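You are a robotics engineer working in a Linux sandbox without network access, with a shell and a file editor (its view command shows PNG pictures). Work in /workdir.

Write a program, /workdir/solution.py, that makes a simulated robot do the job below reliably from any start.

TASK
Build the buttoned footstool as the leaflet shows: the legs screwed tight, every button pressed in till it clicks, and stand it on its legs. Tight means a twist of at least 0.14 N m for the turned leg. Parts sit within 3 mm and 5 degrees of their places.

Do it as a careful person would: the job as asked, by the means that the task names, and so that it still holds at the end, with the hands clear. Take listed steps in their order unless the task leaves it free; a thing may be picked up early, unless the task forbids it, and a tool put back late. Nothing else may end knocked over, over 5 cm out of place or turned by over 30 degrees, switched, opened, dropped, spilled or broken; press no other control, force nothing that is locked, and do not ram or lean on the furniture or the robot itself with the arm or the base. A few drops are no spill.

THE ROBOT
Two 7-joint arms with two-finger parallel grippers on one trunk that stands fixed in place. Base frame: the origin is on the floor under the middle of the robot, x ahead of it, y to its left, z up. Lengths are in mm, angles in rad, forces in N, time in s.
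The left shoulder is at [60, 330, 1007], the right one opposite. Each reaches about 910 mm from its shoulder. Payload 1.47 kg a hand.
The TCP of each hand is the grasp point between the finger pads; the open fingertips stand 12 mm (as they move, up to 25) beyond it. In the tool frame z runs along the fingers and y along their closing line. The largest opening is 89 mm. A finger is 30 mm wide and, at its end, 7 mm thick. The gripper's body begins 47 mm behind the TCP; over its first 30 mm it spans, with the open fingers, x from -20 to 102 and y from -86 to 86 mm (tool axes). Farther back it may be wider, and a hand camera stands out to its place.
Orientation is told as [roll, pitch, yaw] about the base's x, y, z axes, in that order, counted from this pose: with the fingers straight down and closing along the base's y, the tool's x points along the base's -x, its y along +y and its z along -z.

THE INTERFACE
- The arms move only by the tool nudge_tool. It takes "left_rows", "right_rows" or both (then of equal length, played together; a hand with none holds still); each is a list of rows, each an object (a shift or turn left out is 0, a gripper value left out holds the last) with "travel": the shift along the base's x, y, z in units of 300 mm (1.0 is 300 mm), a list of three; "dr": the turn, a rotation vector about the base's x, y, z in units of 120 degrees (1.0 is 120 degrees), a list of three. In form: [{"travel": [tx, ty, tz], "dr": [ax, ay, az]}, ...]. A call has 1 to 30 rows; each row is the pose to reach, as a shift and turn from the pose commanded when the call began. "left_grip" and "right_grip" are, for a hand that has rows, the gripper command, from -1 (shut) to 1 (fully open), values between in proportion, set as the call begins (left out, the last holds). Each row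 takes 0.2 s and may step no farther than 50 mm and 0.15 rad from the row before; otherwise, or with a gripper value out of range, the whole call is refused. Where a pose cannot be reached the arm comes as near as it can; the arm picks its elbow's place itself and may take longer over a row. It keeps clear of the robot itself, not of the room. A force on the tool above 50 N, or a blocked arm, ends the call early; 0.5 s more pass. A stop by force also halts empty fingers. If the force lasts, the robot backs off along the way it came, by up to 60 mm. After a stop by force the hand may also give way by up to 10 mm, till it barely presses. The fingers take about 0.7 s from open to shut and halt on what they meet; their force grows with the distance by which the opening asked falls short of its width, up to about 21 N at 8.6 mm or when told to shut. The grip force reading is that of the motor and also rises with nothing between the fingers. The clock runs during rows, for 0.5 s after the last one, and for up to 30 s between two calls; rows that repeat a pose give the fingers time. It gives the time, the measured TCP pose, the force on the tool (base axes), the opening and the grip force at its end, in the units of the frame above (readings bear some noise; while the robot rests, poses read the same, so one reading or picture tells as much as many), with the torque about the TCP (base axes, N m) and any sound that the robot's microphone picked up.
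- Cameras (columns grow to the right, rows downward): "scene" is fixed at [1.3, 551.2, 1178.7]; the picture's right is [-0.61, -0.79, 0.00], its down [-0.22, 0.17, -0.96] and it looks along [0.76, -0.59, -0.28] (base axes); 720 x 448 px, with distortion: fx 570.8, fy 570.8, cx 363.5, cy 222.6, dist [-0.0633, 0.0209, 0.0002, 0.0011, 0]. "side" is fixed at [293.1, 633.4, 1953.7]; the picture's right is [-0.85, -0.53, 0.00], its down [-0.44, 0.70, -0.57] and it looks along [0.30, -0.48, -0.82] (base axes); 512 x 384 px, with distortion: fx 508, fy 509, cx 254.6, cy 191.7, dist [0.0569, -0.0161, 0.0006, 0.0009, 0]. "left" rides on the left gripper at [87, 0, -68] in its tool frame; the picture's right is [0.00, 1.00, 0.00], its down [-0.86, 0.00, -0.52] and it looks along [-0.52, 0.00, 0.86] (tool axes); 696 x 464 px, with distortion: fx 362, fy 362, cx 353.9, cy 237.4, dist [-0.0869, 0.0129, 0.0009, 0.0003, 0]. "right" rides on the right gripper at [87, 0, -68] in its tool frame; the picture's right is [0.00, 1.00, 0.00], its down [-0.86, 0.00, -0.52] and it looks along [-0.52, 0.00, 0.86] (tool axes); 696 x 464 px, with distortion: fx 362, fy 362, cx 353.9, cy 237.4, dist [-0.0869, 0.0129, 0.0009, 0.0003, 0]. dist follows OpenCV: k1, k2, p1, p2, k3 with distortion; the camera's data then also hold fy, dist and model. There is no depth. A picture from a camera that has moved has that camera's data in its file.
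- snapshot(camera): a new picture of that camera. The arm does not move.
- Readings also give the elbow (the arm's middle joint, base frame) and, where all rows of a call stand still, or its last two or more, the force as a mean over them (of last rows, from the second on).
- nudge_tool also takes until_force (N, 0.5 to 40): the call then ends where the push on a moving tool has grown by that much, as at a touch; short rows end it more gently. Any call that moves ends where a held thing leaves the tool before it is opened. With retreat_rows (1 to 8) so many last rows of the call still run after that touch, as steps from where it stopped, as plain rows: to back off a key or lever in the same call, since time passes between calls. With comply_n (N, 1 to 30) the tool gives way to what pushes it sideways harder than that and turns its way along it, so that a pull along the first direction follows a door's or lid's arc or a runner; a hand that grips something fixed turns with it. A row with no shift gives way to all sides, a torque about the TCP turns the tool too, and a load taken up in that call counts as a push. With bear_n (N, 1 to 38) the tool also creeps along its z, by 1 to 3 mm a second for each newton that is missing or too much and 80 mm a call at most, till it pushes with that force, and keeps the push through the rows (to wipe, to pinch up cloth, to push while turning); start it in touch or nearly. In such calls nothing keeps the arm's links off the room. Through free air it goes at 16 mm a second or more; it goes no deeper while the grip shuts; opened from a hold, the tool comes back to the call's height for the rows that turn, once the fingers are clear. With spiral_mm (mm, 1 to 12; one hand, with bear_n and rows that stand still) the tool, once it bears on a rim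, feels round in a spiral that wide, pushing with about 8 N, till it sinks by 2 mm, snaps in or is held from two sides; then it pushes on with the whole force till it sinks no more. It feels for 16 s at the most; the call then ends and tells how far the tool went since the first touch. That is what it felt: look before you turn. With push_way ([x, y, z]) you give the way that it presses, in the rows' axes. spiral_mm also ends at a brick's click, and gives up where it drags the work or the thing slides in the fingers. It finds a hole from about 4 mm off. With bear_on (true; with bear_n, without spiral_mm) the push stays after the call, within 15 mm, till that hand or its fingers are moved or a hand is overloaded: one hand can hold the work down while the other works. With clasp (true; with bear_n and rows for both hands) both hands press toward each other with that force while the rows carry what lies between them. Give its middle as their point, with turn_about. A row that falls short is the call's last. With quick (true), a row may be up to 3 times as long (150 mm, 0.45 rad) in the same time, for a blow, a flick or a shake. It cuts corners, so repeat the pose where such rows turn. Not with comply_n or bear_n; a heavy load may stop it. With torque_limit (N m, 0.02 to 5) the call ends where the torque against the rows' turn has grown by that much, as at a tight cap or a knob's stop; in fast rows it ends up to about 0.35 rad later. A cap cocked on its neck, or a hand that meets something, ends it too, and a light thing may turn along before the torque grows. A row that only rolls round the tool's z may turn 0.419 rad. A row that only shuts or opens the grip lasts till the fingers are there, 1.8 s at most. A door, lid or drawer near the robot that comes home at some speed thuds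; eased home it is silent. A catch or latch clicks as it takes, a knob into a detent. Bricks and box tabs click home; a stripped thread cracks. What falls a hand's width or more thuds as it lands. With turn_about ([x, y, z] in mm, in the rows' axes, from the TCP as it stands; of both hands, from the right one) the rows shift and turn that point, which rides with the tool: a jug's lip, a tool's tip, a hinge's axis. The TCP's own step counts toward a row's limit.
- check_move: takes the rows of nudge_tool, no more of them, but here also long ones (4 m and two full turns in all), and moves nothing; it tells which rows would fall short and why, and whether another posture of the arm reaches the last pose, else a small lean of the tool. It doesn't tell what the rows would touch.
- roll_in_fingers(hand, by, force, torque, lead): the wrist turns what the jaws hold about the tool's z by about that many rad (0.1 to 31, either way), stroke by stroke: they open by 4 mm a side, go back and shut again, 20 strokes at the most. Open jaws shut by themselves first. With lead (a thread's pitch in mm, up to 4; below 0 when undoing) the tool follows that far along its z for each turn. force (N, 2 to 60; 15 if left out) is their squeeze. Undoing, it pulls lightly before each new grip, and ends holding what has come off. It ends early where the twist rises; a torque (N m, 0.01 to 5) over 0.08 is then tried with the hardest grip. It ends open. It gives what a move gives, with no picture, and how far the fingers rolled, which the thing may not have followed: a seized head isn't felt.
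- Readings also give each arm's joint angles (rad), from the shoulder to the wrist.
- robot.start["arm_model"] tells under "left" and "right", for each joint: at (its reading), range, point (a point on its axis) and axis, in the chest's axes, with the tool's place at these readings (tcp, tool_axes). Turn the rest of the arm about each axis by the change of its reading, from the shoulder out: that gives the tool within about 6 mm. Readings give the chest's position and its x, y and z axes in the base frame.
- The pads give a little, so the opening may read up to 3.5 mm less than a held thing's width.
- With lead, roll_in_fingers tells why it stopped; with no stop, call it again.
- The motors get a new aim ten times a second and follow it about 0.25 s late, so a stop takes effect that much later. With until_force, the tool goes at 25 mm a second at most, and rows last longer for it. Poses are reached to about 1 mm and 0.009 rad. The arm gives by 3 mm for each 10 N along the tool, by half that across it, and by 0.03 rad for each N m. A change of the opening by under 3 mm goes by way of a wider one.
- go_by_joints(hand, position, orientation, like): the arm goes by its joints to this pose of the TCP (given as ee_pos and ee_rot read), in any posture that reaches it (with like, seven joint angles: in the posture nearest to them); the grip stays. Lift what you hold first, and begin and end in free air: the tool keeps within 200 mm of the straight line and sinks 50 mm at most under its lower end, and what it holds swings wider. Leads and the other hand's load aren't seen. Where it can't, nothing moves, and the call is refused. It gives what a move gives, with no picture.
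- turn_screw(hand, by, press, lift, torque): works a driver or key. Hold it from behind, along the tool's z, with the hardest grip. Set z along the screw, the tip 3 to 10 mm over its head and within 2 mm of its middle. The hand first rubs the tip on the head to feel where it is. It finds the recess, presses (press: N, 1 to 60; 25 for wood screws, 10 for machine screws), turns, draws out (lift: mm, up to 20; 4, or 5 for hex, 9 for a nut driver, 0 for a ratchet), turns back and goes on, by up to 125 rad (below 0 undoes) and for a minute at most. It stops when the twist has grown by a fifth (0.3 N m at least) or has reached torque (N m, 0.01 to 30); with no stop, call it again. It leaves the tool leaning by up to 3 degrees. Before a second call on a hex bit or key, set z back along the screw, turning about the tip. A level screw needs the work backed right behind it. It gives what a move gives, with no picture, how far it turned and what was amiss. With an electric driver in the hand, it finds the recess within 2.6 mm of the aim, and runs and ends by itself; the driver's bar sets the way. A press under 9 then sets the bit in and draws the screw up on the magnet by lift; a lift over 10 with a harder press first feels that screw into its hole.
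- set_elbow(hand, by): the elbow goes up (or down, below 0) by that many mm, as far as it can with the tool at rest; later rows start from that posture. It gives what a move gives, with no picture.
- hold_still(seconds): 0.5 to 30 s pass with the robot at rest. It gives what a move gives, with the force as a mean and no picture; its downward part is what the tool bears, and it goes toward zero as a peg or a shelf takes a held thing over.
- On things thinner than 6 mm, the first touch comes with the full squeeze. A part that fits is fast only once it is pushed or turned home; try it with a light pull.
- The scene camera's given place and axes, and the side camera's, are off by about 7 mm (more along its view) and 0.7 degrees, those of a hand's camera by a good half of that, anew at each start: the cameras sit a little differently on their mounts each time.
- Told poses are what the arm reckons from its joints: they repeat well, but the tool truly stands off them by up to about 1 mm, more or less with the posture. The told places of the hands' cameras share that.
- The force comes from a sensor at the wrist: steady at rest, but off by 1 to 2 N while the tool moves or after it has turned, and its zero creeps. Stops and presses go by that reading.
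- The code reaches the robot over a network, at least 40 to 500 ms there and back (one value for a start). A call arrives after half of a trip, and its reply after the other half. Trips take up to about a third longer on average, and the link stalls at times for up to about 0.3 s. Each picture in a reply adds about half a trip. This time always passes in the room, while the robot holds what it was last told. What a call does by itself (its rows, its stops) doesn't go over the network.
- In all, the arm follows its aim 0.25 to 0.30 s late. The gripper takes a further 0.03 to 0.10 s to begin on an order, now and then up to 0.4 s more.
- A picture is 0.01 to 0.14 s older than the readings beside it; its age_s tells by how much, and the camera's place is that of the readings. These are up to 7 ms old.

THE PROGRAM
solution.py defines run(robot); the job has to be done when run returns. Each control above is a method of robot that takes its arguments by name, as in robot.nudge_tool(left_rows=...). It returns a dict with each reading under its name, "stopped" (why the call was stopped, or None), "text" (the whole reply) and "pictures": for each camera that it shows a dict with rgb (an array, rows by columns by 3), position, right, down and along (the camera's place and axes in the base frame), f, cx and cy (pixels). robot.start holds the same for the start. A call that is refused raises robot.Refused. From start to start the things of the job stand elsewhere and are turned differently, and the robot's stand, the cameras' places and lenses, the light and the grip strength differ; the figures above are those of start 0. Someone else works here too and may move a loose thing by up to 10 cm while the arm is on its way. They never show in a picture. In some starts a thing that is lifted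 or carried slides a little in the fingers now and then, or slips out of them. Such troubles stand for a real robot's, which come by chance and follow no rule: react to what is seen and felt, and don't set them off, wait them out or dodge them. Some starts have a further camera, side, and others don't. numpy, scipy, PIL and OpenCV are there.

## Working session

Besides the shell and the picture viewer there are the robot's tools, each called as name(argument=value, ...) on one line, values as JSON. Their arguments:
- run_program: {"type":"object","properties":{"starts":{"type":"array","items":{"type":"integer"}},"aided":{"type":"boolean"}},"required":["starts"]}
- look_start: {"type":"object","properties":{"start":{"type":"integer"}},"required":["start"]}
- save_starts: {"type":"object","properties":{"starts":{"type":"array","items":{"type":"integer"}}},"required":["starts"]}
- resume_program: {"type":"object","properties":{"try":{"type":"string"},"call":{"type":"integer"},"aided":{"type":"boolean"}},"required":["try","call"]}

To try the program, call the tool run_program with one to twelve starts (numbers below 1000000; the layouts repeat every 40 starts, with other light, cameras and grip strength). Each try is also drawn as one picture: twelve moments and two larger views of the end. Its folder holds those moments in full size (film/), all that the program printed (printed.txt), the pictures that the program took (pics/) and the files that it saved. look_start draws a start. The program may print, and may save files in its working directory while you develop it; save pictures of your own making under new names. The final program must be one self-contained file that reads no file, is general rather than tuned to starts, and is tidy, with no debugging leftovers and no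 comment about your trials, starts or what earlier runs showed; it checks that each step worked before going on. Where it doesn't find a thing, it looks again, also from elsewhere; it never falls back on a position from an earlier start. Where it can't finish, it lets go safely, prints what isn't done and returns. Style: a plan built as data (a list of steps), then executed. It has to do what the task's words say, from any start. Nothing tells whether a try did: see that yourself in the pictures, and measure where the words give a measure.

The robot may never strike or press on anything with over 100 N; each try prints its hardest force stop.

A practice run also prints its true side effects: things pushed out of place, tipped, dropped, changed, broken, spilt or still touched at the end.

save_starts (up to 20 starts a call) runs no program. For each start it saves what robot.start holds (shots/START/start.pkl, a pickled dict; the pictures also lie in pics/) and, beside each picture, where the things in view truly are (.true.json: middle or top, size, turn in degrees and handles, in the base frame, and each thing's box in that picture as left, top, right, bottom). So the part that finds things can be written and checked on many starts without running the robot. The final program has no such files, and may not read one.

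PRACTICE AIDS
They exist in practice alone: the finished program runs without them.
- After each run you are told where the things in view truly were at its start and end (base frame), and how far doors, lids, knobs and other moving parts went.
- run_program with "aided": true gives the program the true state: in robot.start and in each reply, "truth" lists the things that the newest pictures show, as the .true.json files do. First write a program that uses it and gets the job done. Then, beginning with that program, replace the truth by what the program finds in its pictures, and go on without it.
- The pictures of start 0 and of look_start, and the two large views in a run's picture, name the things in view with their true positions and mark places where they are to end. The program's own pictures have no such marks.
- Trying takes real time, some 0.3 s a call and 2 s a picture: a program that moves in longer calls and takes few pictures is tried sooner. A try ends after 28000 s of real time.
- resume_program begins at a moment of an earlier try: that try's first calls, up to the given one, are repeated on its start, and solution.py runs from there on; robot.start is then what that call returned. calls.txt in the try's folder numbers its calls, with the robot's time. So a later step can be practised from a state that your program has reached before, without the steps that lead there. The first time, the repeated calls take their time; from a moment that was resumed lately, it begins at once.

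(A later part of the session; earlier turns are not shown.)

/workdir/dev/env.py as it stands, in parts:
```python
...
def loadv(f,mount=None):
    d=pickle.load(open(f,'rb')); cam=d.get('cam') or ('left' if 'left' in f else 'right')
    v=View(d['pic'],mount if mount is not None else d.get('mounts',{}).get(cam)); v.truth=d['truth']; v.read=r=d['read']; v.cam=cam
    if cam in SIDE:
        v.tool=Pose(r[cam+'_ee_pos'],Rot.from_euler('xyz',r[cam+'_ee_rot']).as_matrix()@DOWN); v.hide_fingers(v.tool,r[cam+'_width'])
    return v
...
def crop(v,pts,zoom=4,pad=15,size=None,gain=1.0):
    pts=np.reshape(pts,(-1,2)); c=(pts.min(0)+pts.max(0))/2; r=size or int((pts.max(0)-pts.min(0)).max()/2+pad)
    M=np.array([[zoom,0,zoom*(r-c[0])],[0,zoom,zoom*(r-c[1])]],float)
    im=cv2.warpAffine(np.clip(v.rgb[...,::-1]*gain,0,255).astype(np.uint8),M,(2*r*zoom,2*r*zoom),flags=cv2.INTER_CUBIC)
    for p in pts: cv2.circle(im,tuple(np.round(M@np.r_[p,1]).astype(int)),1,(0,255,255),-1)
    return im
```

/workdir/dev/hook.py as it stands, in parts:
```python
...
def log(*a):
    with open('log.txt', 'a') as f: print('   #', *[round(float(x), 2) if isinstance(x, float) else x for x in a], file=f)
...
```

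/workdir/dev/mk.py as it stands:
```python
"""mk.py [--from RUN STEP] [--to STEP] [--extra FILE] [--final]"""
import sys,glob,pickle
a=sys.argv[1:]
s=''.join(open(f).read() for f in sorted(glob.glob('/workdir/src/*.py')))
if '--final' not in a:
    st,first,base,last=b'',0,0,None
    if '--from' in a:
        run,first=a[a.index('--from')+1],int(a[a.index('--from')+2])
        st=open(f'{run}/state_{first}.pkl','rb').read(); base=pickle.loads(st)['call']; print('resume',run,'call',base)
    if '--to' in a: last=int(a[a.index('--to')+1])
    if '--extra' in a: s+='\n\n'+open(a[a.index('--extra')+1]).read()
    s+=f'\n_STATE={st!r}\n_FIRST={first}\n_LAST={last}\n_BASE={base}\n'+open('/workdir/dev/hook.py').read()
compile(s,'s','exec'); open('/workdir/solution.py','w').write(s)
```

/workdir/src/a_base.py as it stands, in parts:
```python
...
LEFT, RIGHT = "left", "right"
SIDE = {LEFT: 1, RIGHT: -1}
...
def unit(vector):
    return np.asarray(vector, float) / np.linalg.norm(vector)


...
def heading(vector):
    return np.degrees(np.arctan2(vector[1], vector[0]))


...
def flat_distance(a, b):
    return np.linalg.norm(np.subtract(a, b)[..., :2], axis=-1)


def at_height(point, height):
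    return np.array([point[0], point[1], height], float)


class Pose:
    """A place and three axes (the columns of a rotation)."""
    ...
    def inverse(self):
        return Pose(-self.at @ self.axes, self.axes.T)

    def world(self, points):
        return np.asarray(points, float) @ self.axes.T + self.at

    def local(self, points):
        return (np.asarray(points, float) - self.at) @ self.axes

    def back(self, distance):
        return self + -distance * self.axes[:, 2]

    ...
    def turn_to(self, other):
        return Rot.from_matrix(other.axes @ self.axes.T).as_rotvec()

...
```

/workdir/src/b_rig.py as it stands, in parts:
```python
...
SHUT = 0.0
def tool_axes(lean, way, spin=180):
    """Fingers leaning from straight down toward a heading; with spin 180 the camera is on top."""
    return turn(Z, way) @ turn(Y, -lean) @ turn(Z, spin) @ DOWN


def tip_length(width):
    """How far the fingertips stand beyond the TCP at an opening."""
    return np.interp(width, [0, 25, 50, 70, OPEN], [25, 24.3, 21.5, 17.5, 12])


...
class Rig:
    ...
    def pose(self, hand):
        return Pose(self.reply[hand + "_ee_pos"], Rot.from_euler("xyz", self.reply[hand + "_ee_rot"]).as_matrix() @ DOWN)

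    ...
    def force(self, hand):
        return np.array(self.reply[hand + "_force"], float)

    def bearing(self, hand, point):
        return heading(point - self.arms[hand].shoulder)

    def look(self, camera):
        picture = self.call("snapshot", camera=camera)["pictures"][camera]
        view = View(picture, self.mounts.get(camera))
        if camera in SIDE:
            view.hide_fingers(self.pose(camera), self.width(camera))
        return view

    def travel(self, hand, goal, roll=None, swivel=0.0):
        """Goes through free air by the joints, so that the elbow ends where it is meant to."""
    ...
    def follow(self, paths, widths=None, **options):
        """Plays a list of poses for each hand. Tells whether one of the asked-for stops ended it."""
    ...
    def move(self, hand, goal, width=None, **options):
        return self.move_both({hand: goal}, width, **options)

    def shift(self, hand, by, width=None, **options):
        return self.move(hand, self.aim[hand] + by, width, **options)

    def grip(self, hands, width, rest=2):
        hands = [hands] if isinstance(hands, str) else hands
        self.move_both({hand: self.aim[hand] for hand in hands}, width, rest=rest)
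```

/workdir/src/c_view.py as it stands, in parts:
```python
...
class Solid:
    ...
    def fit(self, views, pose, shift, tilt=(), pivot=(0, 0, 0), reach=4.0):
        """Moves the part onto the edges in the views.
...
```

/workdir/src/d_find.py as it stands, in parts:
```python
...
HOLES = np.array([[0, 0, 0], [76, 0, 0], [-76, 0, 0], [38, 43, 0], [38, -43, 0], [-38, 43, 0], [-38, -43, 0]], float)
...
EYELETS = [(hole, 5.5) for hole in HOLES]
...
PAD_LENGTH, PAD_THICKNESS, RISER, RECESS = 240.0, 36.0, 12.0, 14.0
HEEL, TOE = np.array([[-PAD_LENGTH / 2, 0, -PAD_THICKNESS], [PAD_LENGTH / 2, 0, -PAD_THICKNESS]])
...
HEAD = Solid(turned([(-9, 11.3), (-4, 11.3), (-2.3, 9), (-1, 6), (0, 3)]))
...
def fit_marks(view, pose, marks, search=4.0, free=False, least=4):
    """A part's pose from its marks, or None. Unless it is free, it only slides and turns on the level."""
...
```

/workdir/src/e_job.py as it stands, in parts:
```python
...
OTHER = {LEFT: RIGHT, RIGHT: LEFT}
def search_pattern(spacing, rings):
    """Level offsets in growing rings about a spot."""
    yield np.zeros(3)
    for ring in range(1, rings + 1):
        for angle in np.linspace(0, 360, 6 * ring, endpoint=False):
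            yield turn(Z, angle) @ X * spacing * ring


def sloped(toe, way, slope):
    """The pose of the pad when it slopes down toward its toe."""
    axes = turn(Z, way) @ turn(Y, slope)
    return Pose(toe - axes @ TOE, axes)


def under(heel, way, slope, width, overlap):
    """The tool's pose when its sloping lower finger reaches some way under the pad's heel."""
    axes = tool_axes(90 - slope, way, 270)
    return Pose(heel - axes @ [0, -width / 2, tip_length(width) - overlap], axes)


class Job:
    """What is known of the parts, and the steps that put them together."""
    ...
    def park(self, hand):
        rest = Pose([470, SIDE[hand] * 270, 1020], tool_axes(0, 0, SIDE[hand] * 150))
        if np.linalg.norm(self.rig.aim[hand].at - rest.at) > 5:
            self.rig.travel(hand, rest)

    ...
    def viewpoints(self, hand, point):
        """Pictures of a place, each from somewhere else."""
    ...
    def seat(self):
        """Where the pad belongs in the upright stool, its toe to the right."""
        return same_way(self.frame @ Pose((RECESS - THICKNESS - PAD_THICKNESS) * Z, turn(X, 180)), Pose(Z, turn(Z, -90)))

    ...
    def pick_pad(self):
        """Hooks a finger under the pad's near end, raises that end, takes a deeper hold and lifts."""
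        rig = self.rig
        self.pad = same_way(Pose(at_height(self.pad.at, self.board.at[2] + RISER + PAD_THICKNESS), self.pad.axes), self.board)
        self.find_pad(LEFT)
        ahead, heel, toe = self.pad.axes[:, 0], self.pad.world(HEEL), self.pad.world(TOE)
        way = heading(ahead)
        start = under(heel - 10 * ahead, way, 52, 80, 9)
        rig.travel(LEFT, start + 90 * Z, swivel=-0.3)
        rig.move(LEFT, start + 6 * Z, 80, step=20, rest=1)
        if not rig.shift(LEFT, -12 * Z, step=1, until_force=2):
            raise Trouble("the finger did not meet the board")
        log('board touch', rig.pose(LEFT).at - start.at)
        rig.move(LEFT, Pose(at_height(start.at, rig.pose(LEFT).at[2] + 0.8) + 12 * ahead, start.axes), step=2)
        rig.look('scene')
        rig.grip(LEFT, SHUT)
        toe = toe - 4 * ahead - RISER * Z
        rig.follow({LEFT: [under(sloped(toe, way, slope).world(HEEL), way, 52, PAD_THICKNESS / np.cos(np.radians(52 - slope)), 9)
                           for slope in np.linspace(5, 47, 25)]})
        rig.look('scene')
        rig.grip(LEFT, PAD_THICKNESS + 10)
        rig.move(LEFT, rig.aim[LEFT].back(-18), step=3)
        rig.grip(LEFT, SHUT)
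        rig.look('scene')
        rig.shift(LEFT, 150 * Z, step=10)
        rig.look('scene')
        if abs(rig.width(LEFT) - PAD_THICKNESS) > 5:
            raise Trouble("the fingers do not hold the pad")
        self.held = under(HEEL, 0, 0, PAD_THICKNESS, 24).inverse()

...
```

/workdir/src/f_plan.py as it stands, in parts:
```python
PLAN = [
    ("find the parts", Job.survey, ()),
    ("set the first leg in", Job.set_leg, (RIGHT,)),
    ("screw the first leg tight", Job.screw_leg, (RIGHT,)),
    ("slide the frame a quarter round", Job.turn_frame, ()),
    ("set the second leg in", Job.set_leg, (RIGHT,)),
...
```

```bash
cd /workdir && cat runs/013_start15/log.txt; ls runs/013_start15/pics; cat dev/mont.py
```

```text
   # === STEP 13 park call 236 t 566.7 cpu 0
237 go_by R t 570.2 [470.0, -270.2, 1019.8] F [-0.4, -0.2, -0.1] T [0.05, -0.05, 0.0] w 53.6 g 0.0 q [0.1, -0.2, 0.0, 2.1, 0.0, 1.2, -0.4] ey -332
   # === STEP 14 pick the pad up call 237 t 570.2 cpu 0
238 go_by L t 573.5 [712.4, 233.2, 986.5] F [1.6, -0.1, 0.3] T [0.0, 0.2, 0.05] w 53.6 g 0.0 q [0.1, 0.3, 0.0, 1.8, 0.0, 0.5, -0.0] ey 310
239 snap left
   # pad [769.48 225.53 817.56] -3.1
240 go_by L t 577.3 [667.9, 231.5, 900.5] F [1.0, 0.6, 0.5] T [-0.06, 0.13, -0.02] w 53.6 g 0.0 q [0.5, 0.3, -0.3, 2.2, -0.1, 0.0, 1.8] ey 285
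241 nudge L t 579.4 [667.9, 231.1, 816.8] F [1.1, 0.0, 0.5] T [0.01, 0.14, 0.04] w 79.6 g 0.1 q [0.4, 0.5, -0.2, 2.2, -0.0, -0.2, 1.8] ey 269
242 nudge L t 582.2 [668.1, 230.7, 809.7] F [0.1, 0.2, 0.4] T [-0.02, 0.02, -0.01] w 79.6 g 0.1 q [0.4, 0.5, -0.2, 2.2, -0.0, -0.2, 1.8] ey 268
      ! stopped in row 10 (left hand): touch
   # board touch [ 0.4  -0.34 -0.9 ]
243 nudge L t 584.4 [679.4, 230.9, 810.4] F [-0.2, 0.2, -0.5] T [-0.02, 0.02, -0.01] w 80.0 g 0.5 q [0.4, 0.5, -0.2, 2.1, -0.0, -0.2, 1.8] ey 269
244 snap scene
      TRUE stool pad (772.0, 225.0, 799.0) -3.0 0 [781.0, 817.0]
      TRUE covered button (594.0, 142.0, 794.0) -93.0 3 [768.0, 820.0]
      TRUE covered button (591.0, 86.0, 794.0) -93.0 3 [768.0, 820.0]
      TRUE covered button (588.0, 30.0, 794.0) -93.0 3 [768.0, 820.0]
      TRUE covered button (585.0, -26.0, 794.0) -93.0 3 [768.0, 820.0]
      TRUE covered button (582.0, -82.0, 794.0) -93.0 3 [768.0, 820.0]
      TRUE covered button (579.0, -138.0, 794.0) -93.0 3 [768.0, 820.0]
      TRUE covered button (576.0, -194.0, 794.0) -93.0 3 [768.0, 820.0]
245 nudge L t 586.6 [679.7, 230.6, 811.3] F [-0.7, 0.4, 1.3] T [-0.16, -0.36, 0.0] w 67.2 g 20.5 q [0.4, 0.6, -0.2, 2.2, -0.0, -0.2, 1.8] ey 268
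246 nudge L t 592.5 [726.6, 227.9, 967.2] F [0.0, 0.3, -1.6] T [-0.02, 0.15, -0.04] w 40.8 g 20.4 q [0.4, 0.3, -0.3, 1.9, 0.0, 0.2, 1.7] ey 283
247 snap scene
      TRUE stool pad (830.0, 221.0, 893.0) -3.0 33 [812.0, 974.0]
      TRUE covered button (595.0, 142.0, 794.0) -93.0 3 [768.0, 820.0]
248 nudge L t 594.8 [727.3, 228.0, 966.6] F [0.1, 0.3, -0.1] T [-0.03, 0.0, -0.02] w 46.0 g 0.1 q [0.4, 0.4, -0.3, 1.9, 0.0, 0.2, 1.7] ey 283
249 nudge L t 596.9 [738.8, 227.4, 952.8] F [0.4, 0.0, 0.1] T [0.0, 0.05, -0.01] w 46.0 g 0.1 q [0.4, 0.4, -0.3, 1.9, 0.1, 0.2, 1.7] ey 280
250 nudge L t 598.8 [738.1, 227.5, 953.1] F [-0.1, 0.3, 0.2] T [-0.04, 0.01, -0.03] w 0.0 g 15.9 q [0.4, 0.4, -0.3, 1.9, 0.1, 0.2, 1.7] ey 280
251 snap scene
      TRUE stool pad (789.0, 220.0, 799.0) -2.0 0 [781.0, 817.0]
252 nudge L t 603.3 [738.1, 228.1, 1103.3] F [-0.1, 0.1, -0.5] T [-0.01, -0.06, -0.01] w 0.0 g 16.2 q [0.4, 0.3, -0.3, 1.6, 0.0, 0.6, 1.7] ey 293
253 snap scene
   # TROUBLE Trouble('the fingers do not hold the pad') ['go', 'pick_pad']
282_scene.json
282_scene.png
285_left.json
285_left.png
290_scene.json
290_scene.png
293_scene.json
293_scene.png
297_scene.json
297_scene.png
299_scene.json
299_scene.png
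import sys,cv2,numpy as np
# usage: mont.py out cols scale rot files...
out,cols,sc,rot=sys.argv[1],int(sys.argv[2]),float(sys.argv[3]),int(sys.argv[4])
ims=[cv2.imread(f) for f in sys.argv[5:]]
if rot: ims=[i[::-1,::-1] if i.shape[1]==696 else i for i in ims]
h=max(i.shape[0] for i in ims); w=max(i.shape[1] for i in ims)
ims=[cv2.resize(cv2.copyMakeBorder(i,0,h-i.shape[0],0,w-i.shape[1],0),None,fx=sc,fy=sc,interpolation=cv2.INTER_CUBIC if sc>1 else cv2.INTER_AREA) for i in ims]
while len(ims)%cols: ims.append(ims[0]*0)
cv2.imwrite(out,np.vstack([np.hstack(ims[r:r+cols]) for r in range(0,len(ims),cols)]))
```

View /workdir/runs/013_start15/film.png

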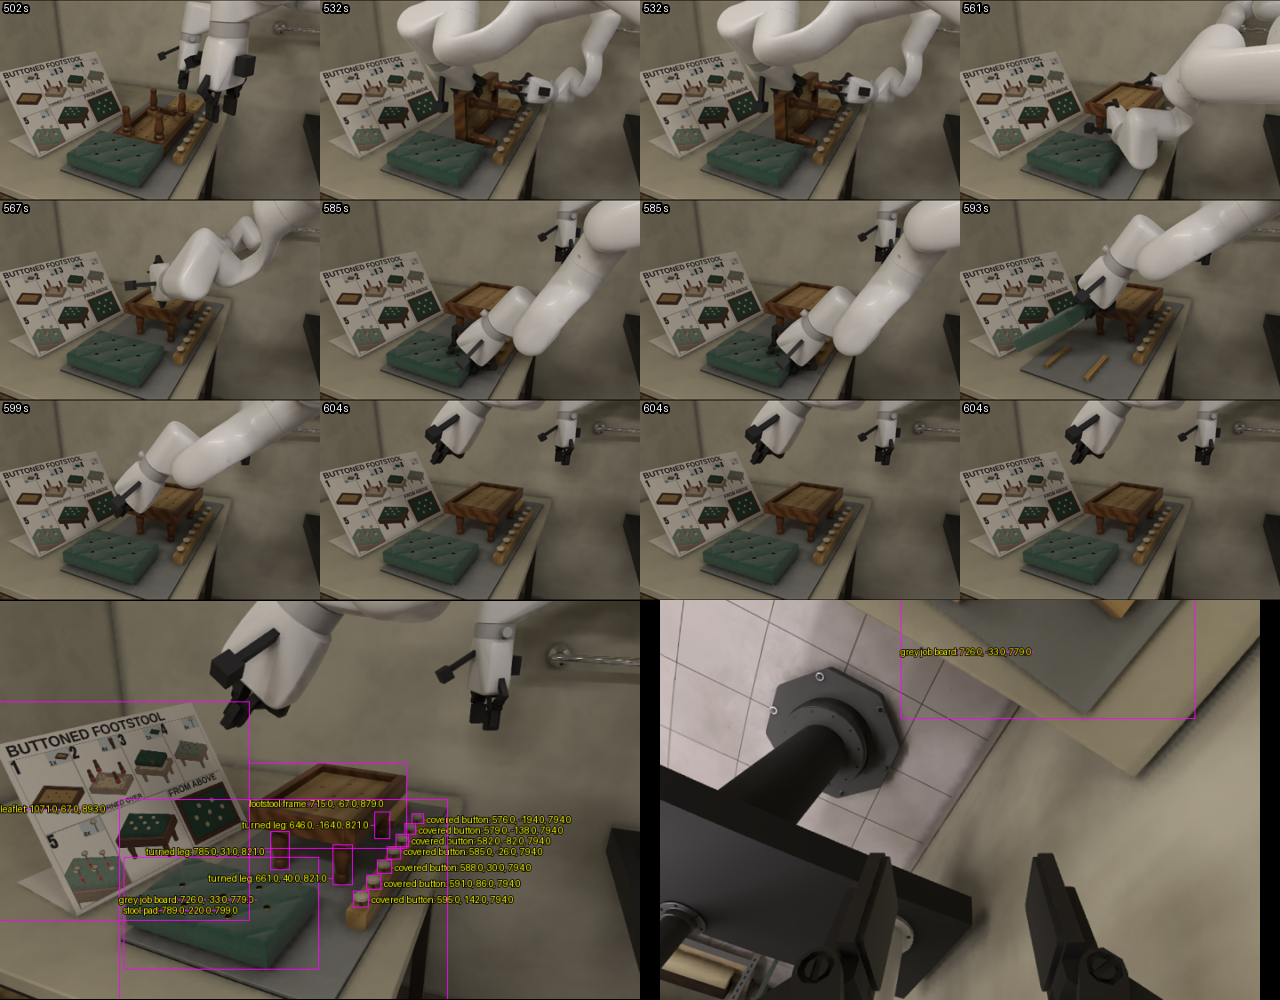

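```bash
cd /workdir && python3 - <<'EOF'
s=open('src/e_job.py').read()
a=s.index("        rig.look('scene')\n        rig.grip(LEFT, SHUT)\n        toe =")
b=s.index("        rig.shift(LEFT, 150 * Z, step=10)")
s=s[:a]+'''        heels = [sloped(toe + (2 + slope / 13) * ahead - RISER * Z, way, slope).world(HEEL) for slope in np.linspace(4, 52, 25)]
        rig.follow({LEFT: [under(heel, way, 52, 80, 9) for heel in heels]})
        rig.look('scene')
        rig.move(LEFT, under(heels[-1], way, 52, 80, 25), step=3)
        rig.look('scene')
        for width in (68, 56, 44):
            rig.move(LEFT, under(heels[-1], way, 52, width, 25), width)
        rig.move(LEFT, under(heels[-1], way, 52, PAD_THICKNESS, 25), SHUT, rest=2)
        rig.look('scene')
'''+s[b:]
open('src/e_job.py','w').write(s)
EOF
python3 dev/mk.py --from runs/012_start15 13
```

```text
resume runs/012_start15 call 236
```

resume_program(try="012_start15", call=236, aided=true)

```text
start 15: the program ran to its end; ended at 642 s after 38 calls; force stops 0; side effects: none; picture: runs/014_start15/film.png
truly, at the start (base frame, mm): footstool frame middle [746.0, -34.0, 789.0], turned -93.0 degrees; stool pad middle [770.0, 225.0, 799.0], turned -3.0 degrees; turned leg middle [651.0, -314.0, 824.0], turned -93.0 degrees; turned leg middle [655.0, -239.0, 824.0], turned -93.0 degrees; turned leg middle [736.0, -319.0, 824.0], turned -93.0 degrees; turned leg middle [740.0, -244.0, 824.0], turned -93.0 degrees; covered button middle [594.0, 142.0, 794.0], turned -93.0 degrees; covered button middle [591.0, 86.0, 794.0], turned -93.0 degrees; covered button middle [588.0, 30.0, 794.0], turned -93.0 degrees; covered button middle [585.0, -26.0, 794.0], turned -93.0 degrees; covered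 button middle [582.0, -82.0, 794.0], turned -93.0 degrees; covered button middle [579.0, -138.0, 794.0], turned -93.0 degrees; covered button middle [576.0, -194.0, 794.0], turned -93.0 degrees; grey job board middle [726.0, -33.0, 779.0], turned -93.0 degrees
truly, at the end (base frame, mm): footstool frame middle [715.0, -67.0, 879.0], turned 86.0 degrees; stool pad middle [715.0, -66.0, 910.0], turned -94.0 degrees; turned leg middle [646.0, -164.0, 821.0], turned 160.0 degrees; turned leg middle [784.0, 30.0, 821.0], turned -128.0 degrees; turned leg middle [661.0, 40.0, 821.0], turned 75.0 degrees; covered button middle [595.0, 142.0, 794.0], turned -93.0 degrees; covered button middle [591.0, 86.0, 794.0], turned -93.0 degrees; covered button middle [588.0, 30.0, 794.0], turned -93.0 degrees; covered button middle [585.0, -26.0, 794.0], turned -93.0 degrees; covered button middle [582.0, -82.0, 794.0], turned -93.0 degrees; covered button middle [579.0, -138.0, 794.0], turned -93.0 degrees; covered button middle [576.0, -194.0, 794.0], turned -93.0 degrees; grey job board middle [726.0, -33.0, 779.0], turned -93.0 degrees; leaflet middle [1071.0, 67.0, 893.0], turned -102.0 degrees
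```

```bash
cd /workdir && grep -v "TRUE covered" runs/014_start15/log.txt | tail -n +12
```

```text
243 nudge L t 584.5 [679.6, 230.5, 810.3] F [-0.6, 0.2, -0.5] T [0.0, -0.01, 0.0] w 80.0 g 0.3 q [0.4, 0.5, -0.2, 2.1, 0.0, -0.2, 1.7] ey 269
244 nudge L t 590.4 [775.9, 224.8, 987.0] F [-0.6, 0.4, -0.2] T [-0.05, -0.04, -0.05] w 79.6 g 0.3 q [0.4, 0.5, -0.2, 1.6, 0.1, 0.4, 1.6] ey 278
245 snap scene
      TRUE stool pad (839.0, 221.0, 874.0) -3.0 51 [769.0, 979.0]
246 nudge L t 593.1 [785.5, 224.7, 975.0] F [-0.9, 0.2, 0.2] T [-0.03, 0.0, -0.03] w 80.0 g 0.2 q [0.3, 0.5, -0.2, 1.6, 0.1, 0.4, 1.6] ey 277
247 snap scene
248 nudge L t 595.3 [779.1, 224.7, 973.5] F [-0.1, 0.0, -0.5] T [-0.02, -0.02, -0.01] w 68.0 g 0.5 q [0.4, 0.5, -0.2, 1.6, 0.1, 0.3, 1.6] ey 277
249 nudge L t 596.9 [773.0, 225.1, 972.1] F [0.1, 0.1, -0.5] T [0.0, 0.02, -0.01] w 56.0 g 0.5 q [0.4, 0.5, -0.2, 1.7, 0.1, 0.3, 1.6] ey 277
250 nudge L t 598.6 [767.2, 225.4, 969.7] F [-0.2, 0.2, -0.6] T [-0.01, -0.03, -0.01] w 44.0 g 0.3 q [0.4, 0.5, -0.2, 1.7, 0.1, 0.3, 1.6] ey 278
251 nudge L t 600.3 [763.5, 225.9, 968.9] F [-0.1, 0.6, 1.4] T [0.07, -0.25, -0.02] w 36.0 g 20.8 q [0.4, 0.5, -0.2, 1.7, 0.1, 0.3, 1.6] ey 278
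252 snap scene
      TRUE stool pad (838.0, 221.0, 875.0) -3.0 52 [769.0, 981.0]
253 nudge L t 604.8 [763.2, 225.8, 1117.8] F [-0.1, 0.0, -1.8] T [0.01, 0.08, 0.0] w 36.0 g 21.0 q [0.4, 0.4, -0.3, 1.4, 0.0, 0.7, 1.7] ey 287
254 snap scene
      TRUE stool pad (837.0, 221.0, 1023.0) -3.0 52 [916.0, 1129.0]
   # === STEP 15 carry the pad over the stool call 254 t 604.8 cpu 1
255 go_by R t 607.5 [678.2, -128.1, 1097.6] F [0.5, -0.6, 0.2] T [0.06, 0.07, 0.04] w 53.6 g 0.1 q [0.2, 0.4, -0.0, 1.3, 0.4, 1.2, -0.9] ey -296
256 snap right
   # stool [713.84 -66.38 859.56] 85.65
257 nudge L t 615.0 [723.1, 51.0, 1005.2] F [0.3, 0.1, -2.2] T [0.14, -0.06, -0.01] w 36.0 g 21.0 q [0.0, 0.9, 0.1, 1.0, 1.3, 1.4, -0.4] ey 323
258 snap right
      TRUE stool pad (714.0, -66.0, 976.0) -94.0 14 [929.0, 1023.0]
   # pad in hand [ 1.24 -2.23 -0.38] [0.21 0.   0.01]
   # === STEP 16 lay the pad in call 258 t 615.0 cpu 1
259 nudge L t 617.4 [724.6, 49.9, 980.4] F [0.4, -0.7, -1.6] T [0.24, -0.06, -0.03] w 36.0 g 21.1 q [0.0, 0.9, 0.1, 1.0, 1.2, 1.4, -0.4] ey 322
260 nudge L t 620.3 [724.8, 49.7, 960.8] F [-0.2, 0.4, -1.3] T [0.12, -0.03, 0.01] w 36.0 g 21.2 q [0.0, 1.0, 0.1, 1.0, 1.2, 1.4, -0.4] ey 322
261 snap right
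      TRUE stool pad (716.0, -66.0, 932.0) -94.0 14 [885.0, 978.0]
   # toe [-8.64  0.98 -0.56] [13.83 -1.09  0.22]
262 nudge L t 623.6 [725.3, 49.4, 934.9] F [-0.1, 0.8, -1.0] T [0.14, 0.0, 0.0] w 36.0 g 20.8 q [-0.0, 1.1, 0.2, 1.0, 1.3, 1.4, -0.5] ey 329
   # overlap 22.89
263 snap right
      TRUE stool pad (716.0, -69.0, 919.0) -94.0 8 [885.0, 953.0]
      TRUE turned leg (785.0, 30.0, 821.0) -128.0 0 [769.0, 874.0]
264 snap scene
265 nudge L t 626.4 [721.8, 47.5, 938.9] F [-0.2, 0.6, -0.8] T [0.02, -0.01, 0.01] w 45.6 g 0.0 q [-0.0, 1.0, 0.2, 1.1, 1.3, 1.4, -0.5] ey 329
266 nudge L t 628.0 [721.8, 45.1, 943.7] F [-0.1, 0.5, -1.0] T [0.0, 0.0, -0.01] w 56.0 g 0.6 q [-0.0, 1.0, 0.2, 1.1, 1.3, 1.4, -0.5] ey 328
267 nudge L t 629.1 [722.1, 41.9, 948.8] F [0.0, 0.2, -1.0] T [-0.02, 0.01, -0.03] w 66.0 g 0.1 q [-0.0, 1.0, 0.2, 1.1, 1.3, 1.4, -0.5] ey 327
268 nudge L t 630.2 [721.8, 39.3, 952.6] F [-0.4, 0.9, -1.3] T [-0.05, -0.01, 0.09] w 76.4 g 0.4 q [-0.0, 1.0, 0.2, 1.1, 1.3, 1.4, -0.5] ey 326
269 nudge L t 634.1 [720.8, 22.5, 942.6] F [0.7, 1.0, -0.7] T [-0.03, 0.04, -0.02] w 76.4 g 0.6 q [0.2, 0.9, -0.0, 1.0, 1.0, 1.3, -0.2] ey 279
270 snap scene
      TRUE stool pad (714.0, -69.0, 919.0) -94.0 8 [885.0, 953.0]
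      TRUE turned leg (784.0, 30.0, 821.0) -128.0 0 [769.0, 874.0]
271 nudge L t 638.8 [722.6, 47.1, 956.2] F [0.3, 0.3, -0.1] T [-0.06, 0.03, -0.02] w 76.0 g 0.1 q [0.2, 0.9, -0.0, 1.0, 1.0, 1.3, -0.2] ey 289
272 snap scene
      TRUE stool pad (715.0, -66.0, 910.0) -94.0 3 [885.0, 935.0]
273 nudge L t 641.3 [725.0, 78.5, 1010.3] F [0.3, 0.3, -0.1] T [-0.05, 0.03, -0.02] w 76.0 g 0.1 q [0.1, 0.9, -0.0, 0.9, 0.9, 1.4, -0.1] ey 304
274 snap right
   # laid [ 0.02 -0.02  6.05] [ 3.4  -0.22  0.55]
```

```bash
cd /workdir
cat > dev/x2.py <<'EOF'
def nearest(self, point):
    return min(SIDE, key=lambda hand: flat_distance(point, self.rig.arms[hand].shoulder))
Job.nearest=nearest
def poke(point, axes):
    return Pose(point - axes @ [-14 * np.sign(axes[2, 0]), 0, tip_length(SHUT)], axes)
def x_settle(self):
    rig=self.rig; seat=self.seat()
    self.park(RIGHT)
    for _ in range(3):
        view=next(self.viewpoints(LEFT, seat.at))
        pad=fit_marks(view, seat, EYELETS, search=12, free=True)
        log('pad', seat.local(pad.at), np.degrees(seat.turn_to(pad)))
        end=max((HEEL,TOE), key=lambda e: np.linalg.norm(pad.world(e)-seat.world(e)))
        if pad.at[2]-seat.at[2]<3.5: break
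        by=at_height(seat.world(end)-pad.world(end),0)
        spot=pad.world(end*[0.7,0,0]); hand=LEFT
        p=poke(spot, tool_axes(20, rig.bearing(hand, spot)))
        rig.move(hand, p+8*Z, SHUT, step=25)
        rig.shift(hand,-16*Z,step=1.5,until_force=3)
        rig.shift(hand, by+2*unit(by), step=0.7, bear_n=6, push_way=[0,0,-1])
        rig.shift(hand,40*Z)
    self.pad=fit_marks(view, seat, EYELETS, search=8)
    self.park(LEFT)
def x_button(self, index):
    rig=self.rig
    hole=self.pad.world(HOLES[index]); hand=self.nearest(hole)
    self.park(OTHER[hand])
    lean=np.interp(flat_distance(hole, rig.arms[hand].shoulder),[700,780],[17,25])
    top=self.buttons.pop(-1 if hand==RIGHT else 0)
    axes=tool_axes(lean, heading(self.board.axes[:,0]), 0)
    rig.travel(hand, Pose(top+[-25,0,150],axes))
    rig.move(hand, Pose(top+25*Z,axes).back(18.4), 38, rest=1)
    head,share=HEAD.fit([rig.look(hand)],Pose(top),np.diag([3,3,0.2]))
    log('head',head.at-top,share)
    rig.move(hand, Pose(head.at-6.5*Z,axes).back(18.4), step=10)
    rig.grip(hand,SHUT)
    held=rig.pose(hand).inverse()@head
    rig.look(hand)
    rig.shift(hand,36*Z,step=8)
    rig.move(hand,Pose(at_height(rig.aim[hand].at-10*X,hole[2]+90),axes),step=25)
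    rig.look(hand)
    axes=tool_axes(lean, rig.bearing(hand,hole)+SIDE[hand]*18,0)
    tip=held.world(-50*Z)
    rig.move(hand,Pose(hole+12*Z-axes@tip,axes),step=25,rest=1)
    view=rig.look(hand)
    pad=fit_marks(view,self.pad,EYELETS,search=5,least=2); log('pad',pad and pad.at-self.pad.at)
    for offset in search_pattern(2, 1):
        rig.move(hand, Pose(hole + offset + 4 * Z - axes @ tip, axes), step=15)
        rig.look(hand)
        rig.shift(hand, -14 * Z, step=2, until_force=2)
        depth = hole[2] - rig.pose(hand).world(tip)[2]
        log('peck', offset, rig.pose(hand).world(tip) - hole)
        if depth > 7: break
        rig.shift(hand, (depth + 4) * Z)
    rig.shift(hand,(depth-35)*Z,step=3,until_force=3)
    log('in', rig.pose(hand).world(tip) - hole)
    rig.look(hand)
    rig.grip(hand,34)
    rig.shift(hand,30*Z)
    rig.look(hand)
    rig.move(hand,poke(hole+24*Z,axes),SHUT,rest=1)
    rig.shift(hand,-18*Z,step=1,until_force=3); log('top',rig.pose(hand).at-poke(hole,axes).at)
    for k in range(5):
        stopped=rig.shift(hand,-2.5*Z,step=1); log('top',rig.pose(hand).at-poke(hole,axes).at)
        if rig.force(hand)[2]>28: break
    rig.shift(hand,40*Z,40)
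    rig.look(hand)
    rig.shift(hand,30*Z)
PLAN+=[('s',x_settle,()),('b',x_button,(0,)),('b',x_button,(2,))]
EOF
python3 dev/mk.py --from runs/014_start15 17 --extra dev/x2.py
```

```text
resume runs/014_start15 call 274
```

resume_program(try="014_start15", call=274, aided=true)

```text
start 15: the program crashed; ended at 743 s after 65 calls; force stops 0; side effects: none; picture: runs/015_start15/film.png
truly, at the start (base frame, mm): footstool frame middle [746.0, -34.0, 789.0], turned -93.0 degrees; stool pad middle [770.0, 225.0, 799.0], turned -3.0 degrees; turned leg middle [651.0, -314.0, 824.0], turned -93.0 degrees; turned leg middle [655.0, -239.0, 824.0], turned -93.0 degrees; turned leg middle [736.0, -319.0, 824.0], turned -93.0 degrees; turned leg middle [740.0, -244.0, 824.0], turned -93.0 degrees; covered button middle [594.0, 142.0, 794.0], turned -93.0 degrees; covered button middle [591.0, 86.0, 794.0], turned -93.0 degrees; covered button middle [588.0, 30.0, 794.0], turned -93.0 degrees; covered button middle [585.0, -26.0, 794.0], turned -93.0 degrees; covered button middle [582.0, -82.0, 794.0], turned -93.0 degrees; covered button middle [579.0, -138.0, 794.0], turned -93.0 degrees; covered button middle [576.0, -194.0, 794.0], turned -93.0 degrees; grey job board middle [726.0, -33.0, 779.0], turned -93.0 degrees
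truly, at the end (base frame, mm): footstool frame middle [715.0, -66.0, 879.0], turned 86.0 degrees; stool pad middle [716.0, -65.0, 903.0], turned -94.0 degrees; turned leg middle [646.0, -164.0, 821.0], turned 160.0 degrees; turned leg middle [785.0, 31.0, 821.0], turned -128.0 degrees; turned leg middle [661.0, 40.0, 821.0], turned 75.0 degrees; covered button middle [715.0, -66.0, 906.0], turned -83.0 degrees; covered button middle [592.0, 86.0, 794.0], turned -93.0 degrees; covered button middle [589.0, 30.0, 794.0], turned -93.0 degrees; covered button middle [586.0, -26.0, 794.0], turned -93.0 degrees; covered button middle [583.0, -82.0, 794.0], turned -93.0 degrees; covered button middle [579.0, -138.0, 794.0], turned -93.0 degrees; covered button middle [576.0, -194.0, 794.0], turned -93.0 degrees; grey job board middle [727.0, -33.0, 779.0], turned -93.0 degrees
Traceback (most recent call last):
  File "solution.py", line 157, in call
    reply = getattr(self.robot, name)(**arguments)
Refused: it found no way there; nothing moved

The above exception was the direct cause of the following exception:

Traceback (most recent call last):
  File "solution.py", line 1014, in run
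    step(job, *arguments)
    ~~~~^^^^^^^^^^^^^^^^^
  File "solution.py", line 1148, in go
    try: r = step(job, *a)
             ~~~~^^^^^^^^^
  File "solution.py", line 1047, in x_button
    rig.travel(hand, Pose(top+[-25,0,150],axes))
    ~~~~~~~~~~^^^^^^^^^^^^^^^^^^^^^^^^^^^^^^^^^^
  File "solution.py", line 188, in travel
    reply = self.call("go_by_joints", hand=hand, position=goal.at.tolist(), like=angles.tolist(),
  File "solution.py", line 1101, in _logged
    try: o = _call(self, name, **kw)
             ~~~~~^^^^^^^^^^^^^^^^^^
  File "solution.py", line 159, in call
    raise Trouble(f"{name} was refused: {refusal}") from refusal
<run_path>.Trouble: go_by_joints was refused: it found no way there; nothing moved
```

```bash
cd /workdir && cat runs/015_start15/log.txt | cut -c1-260
```

```text
   # === STEP 17 s call 274 t 641.6 cpu 0
275 go_by R t 644.7 [470.6, -269.2, 1019.8] F [-0.6, -0.1, -0.4] T [0.01, -0.09, 0.01] w 53.6 g 0.2 q [0.1, -0.2, 0.0, 2.1, 0.0, 1.2, -0.4] ey -331
276 go_by L t 646.9 [665.1, -36.7, 1090.6] F [0.3, 0.5, 0.3] T [-0.1, 0.12, -0.06] w 76.0 g 0.1 q [0.5, 0.4, -0.0, 1.3, 0.0, 0.9, -0.0] ey 243
277 snap left
   # pad [-0.36  0.34  6.37] [ 3.46 -0.23  0.49]
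278 nudge L t 649.7 [724.2, 15.9, 968.7] F [0.6, 0.1, -0.1] T [-0.06, 0.14, -0.01] w 0.0 g 16.4 q [0.5, 0.7, -0.0, 1.2, 0.0, 0.9, -0.0] ey 230
279 nudge L t 652.5 [724.2, 15.6, 961.1] F [0.0, 0.0, 0.8] T [0.0, 0.01, 0.0] w 0.0 g 16.1 q [0.5, 0.7, -0.0, 1.2, 0.0, 0.9, -0.0] ey 230
      ! stopped in row 9 (left hand): touch
280 nudge L t 654.8 [725.4, 11.4, 955.4] F [0.0, 0.2, -0.4] T [-0.04, -0.02, -0.01] w 0.0 g 15.9 q [0.5, 0.7, -0.0, 1.2, 0.0, 0.9, -0.0] ey 227
281 nudge L t 656.0 [725.1, 11.6, 992.8] F [0.0, 0.1, -1.1] T [-0.03, -0.03, 0.0] w 0.0 g 16.1 q [0.5, 0.7, -0.0, 1.1, 0.0, 1.0, -0.0] ey 228
282 go_by L t 658.2 [665.6, -35.6, 1089.5] F [-0.2, 0.0, -0.1] T [-0.01, -0.02, 0.0] w 0.0 g 16.3 q [0.5, 0.4, 0.0, 1.3, -0.0, 0.9, 0.0] ey 244
283 snap left
      TRUE stool pad (716.0, -66.0, 903.0) -94.0 0 [885.0, 921.0]
      TRUE turned leg (785.0, 30.0, 821.0) -128.0 0 [769.0, 874.0]
      TRUE covered button (592.0, 86.0, 794.0) -93.0 3 [768.0, 820.0]
   # pad [-0.56  1.13 -0.54] [ 0.25 -0.5   0.01]
284 go_by L t 661.6 [470.4, 269.0, 1019.6] F [0.1, 0.2, 0.1] T [-0.03, 0.0, 0.01] w 0.0 g 15.7 q [0.2, -0.2, -0.0, 2.1, -0.0, 1.2, -0.4] ey 332
   # === STEP 18 b call 284 t 661.6 cpu 1
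285 go_by R t 665.5 [568.6, 141.1, 969.6] F [0.8, -2.5, 1.3] T [0.24, 0.17, 0.13] w 53.6 g 0.0 q [0.8, 0.6, -0.0, 1.2, -0.3, 1.1, -2.2] ey -171
286 nudge R t 667.4 [587.1, 141.3, 862.0] F [0.7, -2.7, 1.2] T [0.28, 0.16, 0.14] w 37.6 g 0.1 q [0.8, 0.8, -0.0, 1.3, -0.3, 0.9, -2.1] ey -157
287 snap right
      TRUE turned leg (769.0, -173.0, 821.0) -114.0 0 [769.0, 874.0]
   # head [ 0.61 -0.52  0.01] 1.0
288 nudge R t 669.8 [588.0, 141.1, 830.8] F [0.7, -2.5, 1.4] T [0.25, 0.16, 0.13] w 37.6 g 0.0 q [0.8, 0.8, -0.0, 1.3, -0.3, 0.8, -2.1] ey -153
289 nudge R t 671.5 [587.9, 141.2, 831.0] F [1.0, -1.8, 2.2] T [0.29, 0.19, 0.14] w 22.8 g 20.8 q [0.8, 0.8, -0.0, 1.3, -0.3, 0.8, -2.1] ey -153
290 snap right
      TRUE covered button (594.0, 142.0, 794.0) -94.0 4 [768.0, 820.0]
291 nudge R t 674.0 [588.3, 140.6, 867.0] F [0.9, -2.7, 1.0] T [0.29, 0.18, 0.14] w 22.8 g 20.8 q [0.8, 0.8, 0.0, 1.3, -0.3, 0.9, -2.1] ey -159
292 nudge R t 676.3 [577.9, 140.7, 1011.7] F [0.1, -2.7, 1.4] T [0.27, 0.09, 0.14] w 22.8 g 21.0 q [0.8, 0.7, 0.0, 1.0, -0.3, 1.2, -2.2] ey -167
293 snap right
      TRUE covered button (584.0, 141.0, 975.0) -94.0 4 [949.0, 1001.0]
294 nudge R t 680.1 [709.7, -66.3, 994.7] F [0.9, -2.8, 1.3] T [0.29, 0.2, 0.15] w 22.8 g 21.1 q [0.4, 0.6, 0.0, 1.2, -0.2, 1.0, -2.7] ey -250
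295 snap right
      TRUE covered button (716.0, -65.0, 958.0) -87.0 4 [932.0, 984.0]
   # pad [-0.39  0.06  0.  ]
296 nudge R t 682.0 [709.1, -66.3, 987.0] F [0.8, -2.8, 1.0] T [0.28, 0.16, 0.15] w 22.8 g 21.1 q [0.4, 0.6, 0.0, 1.3, -0.2, 1.0, -2.7] ey -250
297 snap right
      TRUE covered button (715.0, -65.0, 950.0) -87.0 4 [924.0, 976.0]
298 nudge R t 684.6 [709.2, -66.5, 979.0] F [0.2, -0.3, -0.1] T [-0.02, 0.04, 0.0] w 22.8 g 20.8 q [0.4, 0.6, 0.0, 1.3, -0.1, 1.0, -2.7] ey -247
      ! stopped in row 6 (right hand): touch
   # peck [0. 0. 0.] [-0.2  -0.64 -3.97]
299 nudge R t 685.7 [709.4, -66.6, 987.1] F [0.1, 0.3, -0.1] T [-0.04, 0.02, -0.01] w 22.8 g 21.2 q [0.4, 0.6, 0.0, 1.3, -0.1, 1.0, -2.7] ey -247
300 nudge R t 686.9 [711.4, -66.4, 987.3] F [0.1, 0.3, 0.4] T [-0.05, 0.04, -0.02] w 22.8 g 21.2 q [0.4, 0.6, 0.0, 1.3, -0.1, 1.0, -2.7] ey -248
301 snap right
      TRUE covered button (718.0, -65.0, 951.0) -86.0 4 [925.0, 977.0]
302 nudge R t 689.4 [711.2, -66.7, 980.9] F [-0.1, 0.1, 0.1] T [-0.01, -0.01, 0.0] w 22.8 g 20.6 q [0.4, 0.6, 0.0, 1.3, -0.1, 1.0, -2.7] ey -248
      ! stopped in row 6 (right hand): touch
   # peck [2. 0. 0.] [ 2.34 -0.57 -2.02]
303 nudge R t 690.5 [711.3, -66.5, 987.3] F [-0.3, 0.2, -0.2] T [-0.02, -0.04, -0.02] w 22.8 g 20.6 q [0.4, 0.6, 0.0, 1.3, -0.1, 1.0, -2.7] ey -248
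304 nudge R t 691.6 [710.0, -63.6, 986.8] F [0.1, 0.2, -0.3] T [-0.03, -0.01, -0.01] w 22.8 g 20.7 q [0.4, 0.6, 0.0, 1.2, -0.1, 1.0, -2.7] ey -247
305 snap right
      TRUE covered button (716.0, -63.0, 950.0) -87.0 5 [924.0, 976.0]
306 nudge R t 694.0 [710.5, -63.8, 983.2] F [0.2, -0.2, 0.5] T [0.01, -0.02, 0.01] w 22.8 g 20.5 q [0.4, 0.6, 0.0, 1.3, -0.1, 1.0, -2.7] ey -247
      ! stopped in row 5 (right hand): touch
   # peck [1.   1.73 0.  ] [1.   2.65 0.23]
307 nudge R t 695.1 [710.4, -64.0, 986.9] F [0.3, 0.0, -0.1] T [0.0, 0.04, 0.0] w 22.8 g 20.7 q [0.4, 0.6, 0.0, 1.2, -0.1, 1.0, -2.7] ey -247
308 nudge R t 696.2 [708.7, -64.7, 987.0] F [0.0, -0.1, -0.1] T [0.02, 0.0, 0.01] w 22.8 g 20.9 q [0.4, 0.6, 0.0, 1.3, -0.1, 1.0, -2.7] ey -247
309 snap right
      TRUE covered button (715.0, -63.0, 950.0) -87.0 4 [924.0, 976.0]
310 nudge R t 698.5 [708.5, -64.3, 983.0] F [-0.2, -0.1, 0.8] T [-0.02, 0.0, 0.0] w 22.8 g 21.0 q [0.4, 0.6, 0.0, 1.3, -0.1, 1.0, -2.7] ey -247
      ! stopped in row 4 (right hand): touch
   # peck [-1.    1.73  0.  ] [-0.9   1.56  0.03]
311 nudge R t 699.7 [708.4, -64.6, 987.1] F [-0.2, 0.3, -0.1] T [-0.05, -0.03, -0.01] w 22.8 g 21.1 q [0.4, 0.6, 0.0, 1.3, -0.1, 1.0, -2.7] ey -247
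312 nudge R t 700.8 [706.7, -66.5, 986.7] F [-0.1, 0.3, -0.2] T [-0.04, -0.01, -0.02] w 22.8 g 21.0 q [0.4, 0.6, 0.0, 1.3, -0.1, 1.0, -2.7] ey -249
313 snap right
      TRUE covered button (713.0, -65.0, 950.0) -86.0 4 [924.0, 976.0]
314 nudge R t 703.0 [706.7, -66.4, 983.0] F [-0.3, -0.1, 0.6] T [0.0, -0.06, 0.0] w 22.8 g 21.4 q [0.4, 0.6, 0.0, 1.3, -0.1, 1.0, -2.7] ey -249
      ! stopped in row 4 (right hand): touch
   # peck [-2.  0.  0.] [-2.46 -0.41  0.05]
315 nudge R t 704.1 [706.5, -66.3, 987.3] F [-0.2, -0.1, -0.3] T [0.02, -0.04, 0.01] w 22.8 g 20.7 q [0.4, 0.6, 0.0, 1.3, -0.1, 1.0, -2.7] ey -249
316 nudge R t 705.2 [708.5, -67.9, 987.1] F [0.1, 0.0, -0.1] T [0.0, 0.01, 0.0] w 22.8 g 20.4 q [0.4, 0.6, 0.0, 1.3, -0.1, 1.0, -2.7] ey -249
317 snap right
      TRUE covered button (714.0, -67.0, 950.0) -87.0 5 [924.0, 976.0]
318 nudge R t 708.2 [708.9, -67.7, 978.6] F [-0.3, 0.3, -0.2] T [-0.04, -0.05, -0.01] w 22.8 g 20.7 q [0.4, 0.6, 0.0, 1.3, -0.1, 1.0, -2.7] ey -249
      ! stopped in row 7 (right hand): touch
   # peck [-1.   -1.73  0.  ] [-0.26 -1.77 -4.35]
319 nudge R t 709.3 [708.3, -66.9, 986.9] F [-0.1, 0.1, -0.3] T [-0.01, -0.02, 0.0] w 22.8 g 20.7 q [0.4, 0.6, 0.0, 1.3, -0.1, 1.0, -2.7] ey -249
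320 nudge R t 710.5 [709.5, -67.5, 986.6] F [0.1, -0.2, -0.3] T [0.03, 0.0, 0.01] w 22.8 g 20.9 q [0.4, 0.6, 0.0, 1.3, -0.1, 1.0, -2.7] ey -250
321 snap right
      TRUE stool pad (715.0, -66.0, 903.0) -94.0 0 [885.0, 921.0]
      TRUE covered button (716.0, -66.0, 949.0) -86.0 4 [923.0, 975.0]
322 nudge R t 713.3 [709.6, -67.4, 972.4] F [0.1, 0.0, 0.2] T [0.0, 0.03, 0.0] w 22.8 g 20.8 q [0.4, 0.6, 0.0, 1.3, -0.1, 1.0, -2.7] ey -249
   # peck [ 1.   -1.73  0.  ] [  0.44  -1.41 -10.55]
323 nudge R t 716.0 [709.4, -67.1, 949.5] F [-0.4, 0.0, 1.2] T [0.0, -0.01, 0.0] w 22.8 g 20.7 q [0.4, 0.6, 0.0, 1.3, -0.2, 0.9, -2.7] ey -249
   # in [  0.35  -0.98 -33.43]
324 snap right
      TRUE covered button (716.0, -66.0, 912.0) -86.0 4 [886.0, 938.0]
325 nudge R t 718.3 [709.4, -67.3, 949.0] F [0.4, -1.0, 1.6] T [-0.03, 0.0, -0.01] w 34.0 g 0.1 q [0.4, 0.6, 0.0, 1.3, -0.2, 0.9, -2.7] ey -249
326 nudge R t 719.5 [709.4, -67.3, 978.7] F [-0.5, 0.2, 0.0] T [-0.03, -0.08, 0.0] w 34.4 g 0.0 q [0.4, 0.6, 0.0, 1.3, -0.2, 1.0, -2.7] ey -250
327 snap right
      TRUE covered button (715.0, -66.0, 907.0) -83.0 0 [883.0, 932.0]
328 nudge R t 721.4 [719.9, -65.6, 973.3] F [0.0, -0.1, 0.0] T [0.02, 0.0, 0.01] w 0.0 g 15.0 q [0.4, 0.6, 0.0, 1.2, -0.2, 1.0, -2.7] ey -247
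329 nudge R t 726.1 [720.0, -65.5, 958.7] F [-0.1, 0.3, 0.2] T [-0.04, 0.0, -0.02] w 0.0 g 16.1 q [0.4, 0.6, 0.0, 1.3, -0.2, 1.0, -2.7] ey -247
      ! heard: snap | stopped in row 18 (right hand): touch
   # top [-0.77 -0.08  9.08]
330 nudge R t 727.6 [720.3, -65.3, 958.7] F [-0.3, -0.1, 2.5] T [-0.01, 0.02, 0.0] w 0.0 g 15.4 q [0.4, 0.6, 0.0, 1.3, -0.2, 1.0, -2.7] ey -247
   # top [-0.47  0.12  9.08]
331 nudge R t 729.1 [720.3, -65.3, 958.7] F [-1.3, -0.5, 5.3] T [-0.05, 0.09, -0.01] w 0.0 g 15.3 q [0.4, 0.6, 0.0, 1.3, -0.2, 1.0, -2.7] ey -247
   # top [-0.47  0.12  9.08]
332 nudge R t 730.6 [720.4, -65.3, 958.7] F [-2.8, -1.0, 8.3] T [-0.08, 0.14, 0.0] w 0.0 g 14.9 q [0.4, 0.6, 0.0, 1.3, -0.2, 0.9, -2.7] ey -247
   # top [-0.37  0.12  9.08]
333 nudge R t 732.1 [720.5, -65.2, 958.6] F [-3.8, -1.8, 10.5] T [-0.06, 0.18, -0.02] w 0.0 g 14.4 q [0.4, 0.6, 0.0, 1.3, -0.2, 0.9, -2.7] ey -247
   # top [-0.27  0.22  8.98]
334 nudge R t 733.6 [720.6, -65.2, 958.6] F [-5.2, -2.1, 13.4] T [-0.11, 0.23, -0.04] w 0.0 g 14.8 q [0.4, 0.6, 0.0, 1.3, -0.2, 0.9, -2.7] ey -247
   # top [-0.17  0.22  8.98]
335 nudge R t 735.3 [720.1, -64.9, 987.4] F [0.0, 0.0, -0.2] T [-0.01, 0.0, -0.01] w 40.0 g 0.2 q [0.4, 0.6, 0.1, 1.2, -0.2, 1.0, -2.7] ey -248
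336 snap right
      TRUE footstool frame (715.0, -66.0, 879.0) 86.0 0 [859.0, 899.0]
      TRUE stool pad (716.0, -65.0, 903.0) -94.0 0 [885.0, 921.0]
      TRUE turned leg (785.0, 31.0, 821.0) -128.0 0 [769.0, 874.0]
      TRUE covered button (715.0, -66.0, 906.0) -83.0 0 [881.0, 931.0]
      TRUE covered button (589.0, 30.0, 794.0) -93.0 3 [768.0, 820.0]
      TRUE covered button (586.0, -26.0, 794.0) -93.0 3 [768.0, 820.0]
      TRUE covered button (583.0, -82.0, 794.0) -93.0 3 [768.0, 820.0]
337 nudge R t 737.8 [719.9, -65.2, 1016.0] F [0.0, -0.1, 0.3] T [0.02, 0.02, 0.01] w 40.0 g 0.0 q [0.4, 0.6, 0.1, 1.1, -0.2, 1.1, -2.8] ey -247
   # === STEP 19 b call 337 t 737.8 cpu 1
338 go_by R t 742.3 [469.6, -270.1, 1020.2] F [-1.6, 3.1, -1.7] T [-0.35, -0.24, -0.02] w 40.0 g 0.0 q [0.2, -0.2, -0.0, 2.1, -0.0, 1.2, -0.4] ey -334
   # REFUSED go_by_joints was refused: it found no way there; nothing moved
   # TROUBLE Trouble('go_by_joints was refused: it found no way there; nothing moved') ['go', 'x_button', 'travel', '_logged', 'call']
```

```bash
cd /workdir
cat > dev/t8.py <<'EOF'
exec(open('dev/env.py').read())
ims=[]
for n in (290,293,295,297,321,324):
    v=loadv(f'runs/015_start15/v{n}.pkl')
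    ims.append(crop(v,[[354,250]],2,size=100)[::-1,::-1])
v=loadv('runs/015_start15/v295.pkl')
top=np.vstack([np.hstack(ims[:3]),np.hstack(ims[3:])])
w=loadv('runs/015_start15/v336.pkl')
bot=cv2.resize(np.hstack([v.rgb[::-1,::-1,::-1],w.rgb[::-1,::-1,::-1]]).astype(np.uint8),(1200,400))
cv2.imwrite('my/m1.png',np.vstack([top,bot]))
EOF
python3 dev/t8.py
```

```text
(no output)
```

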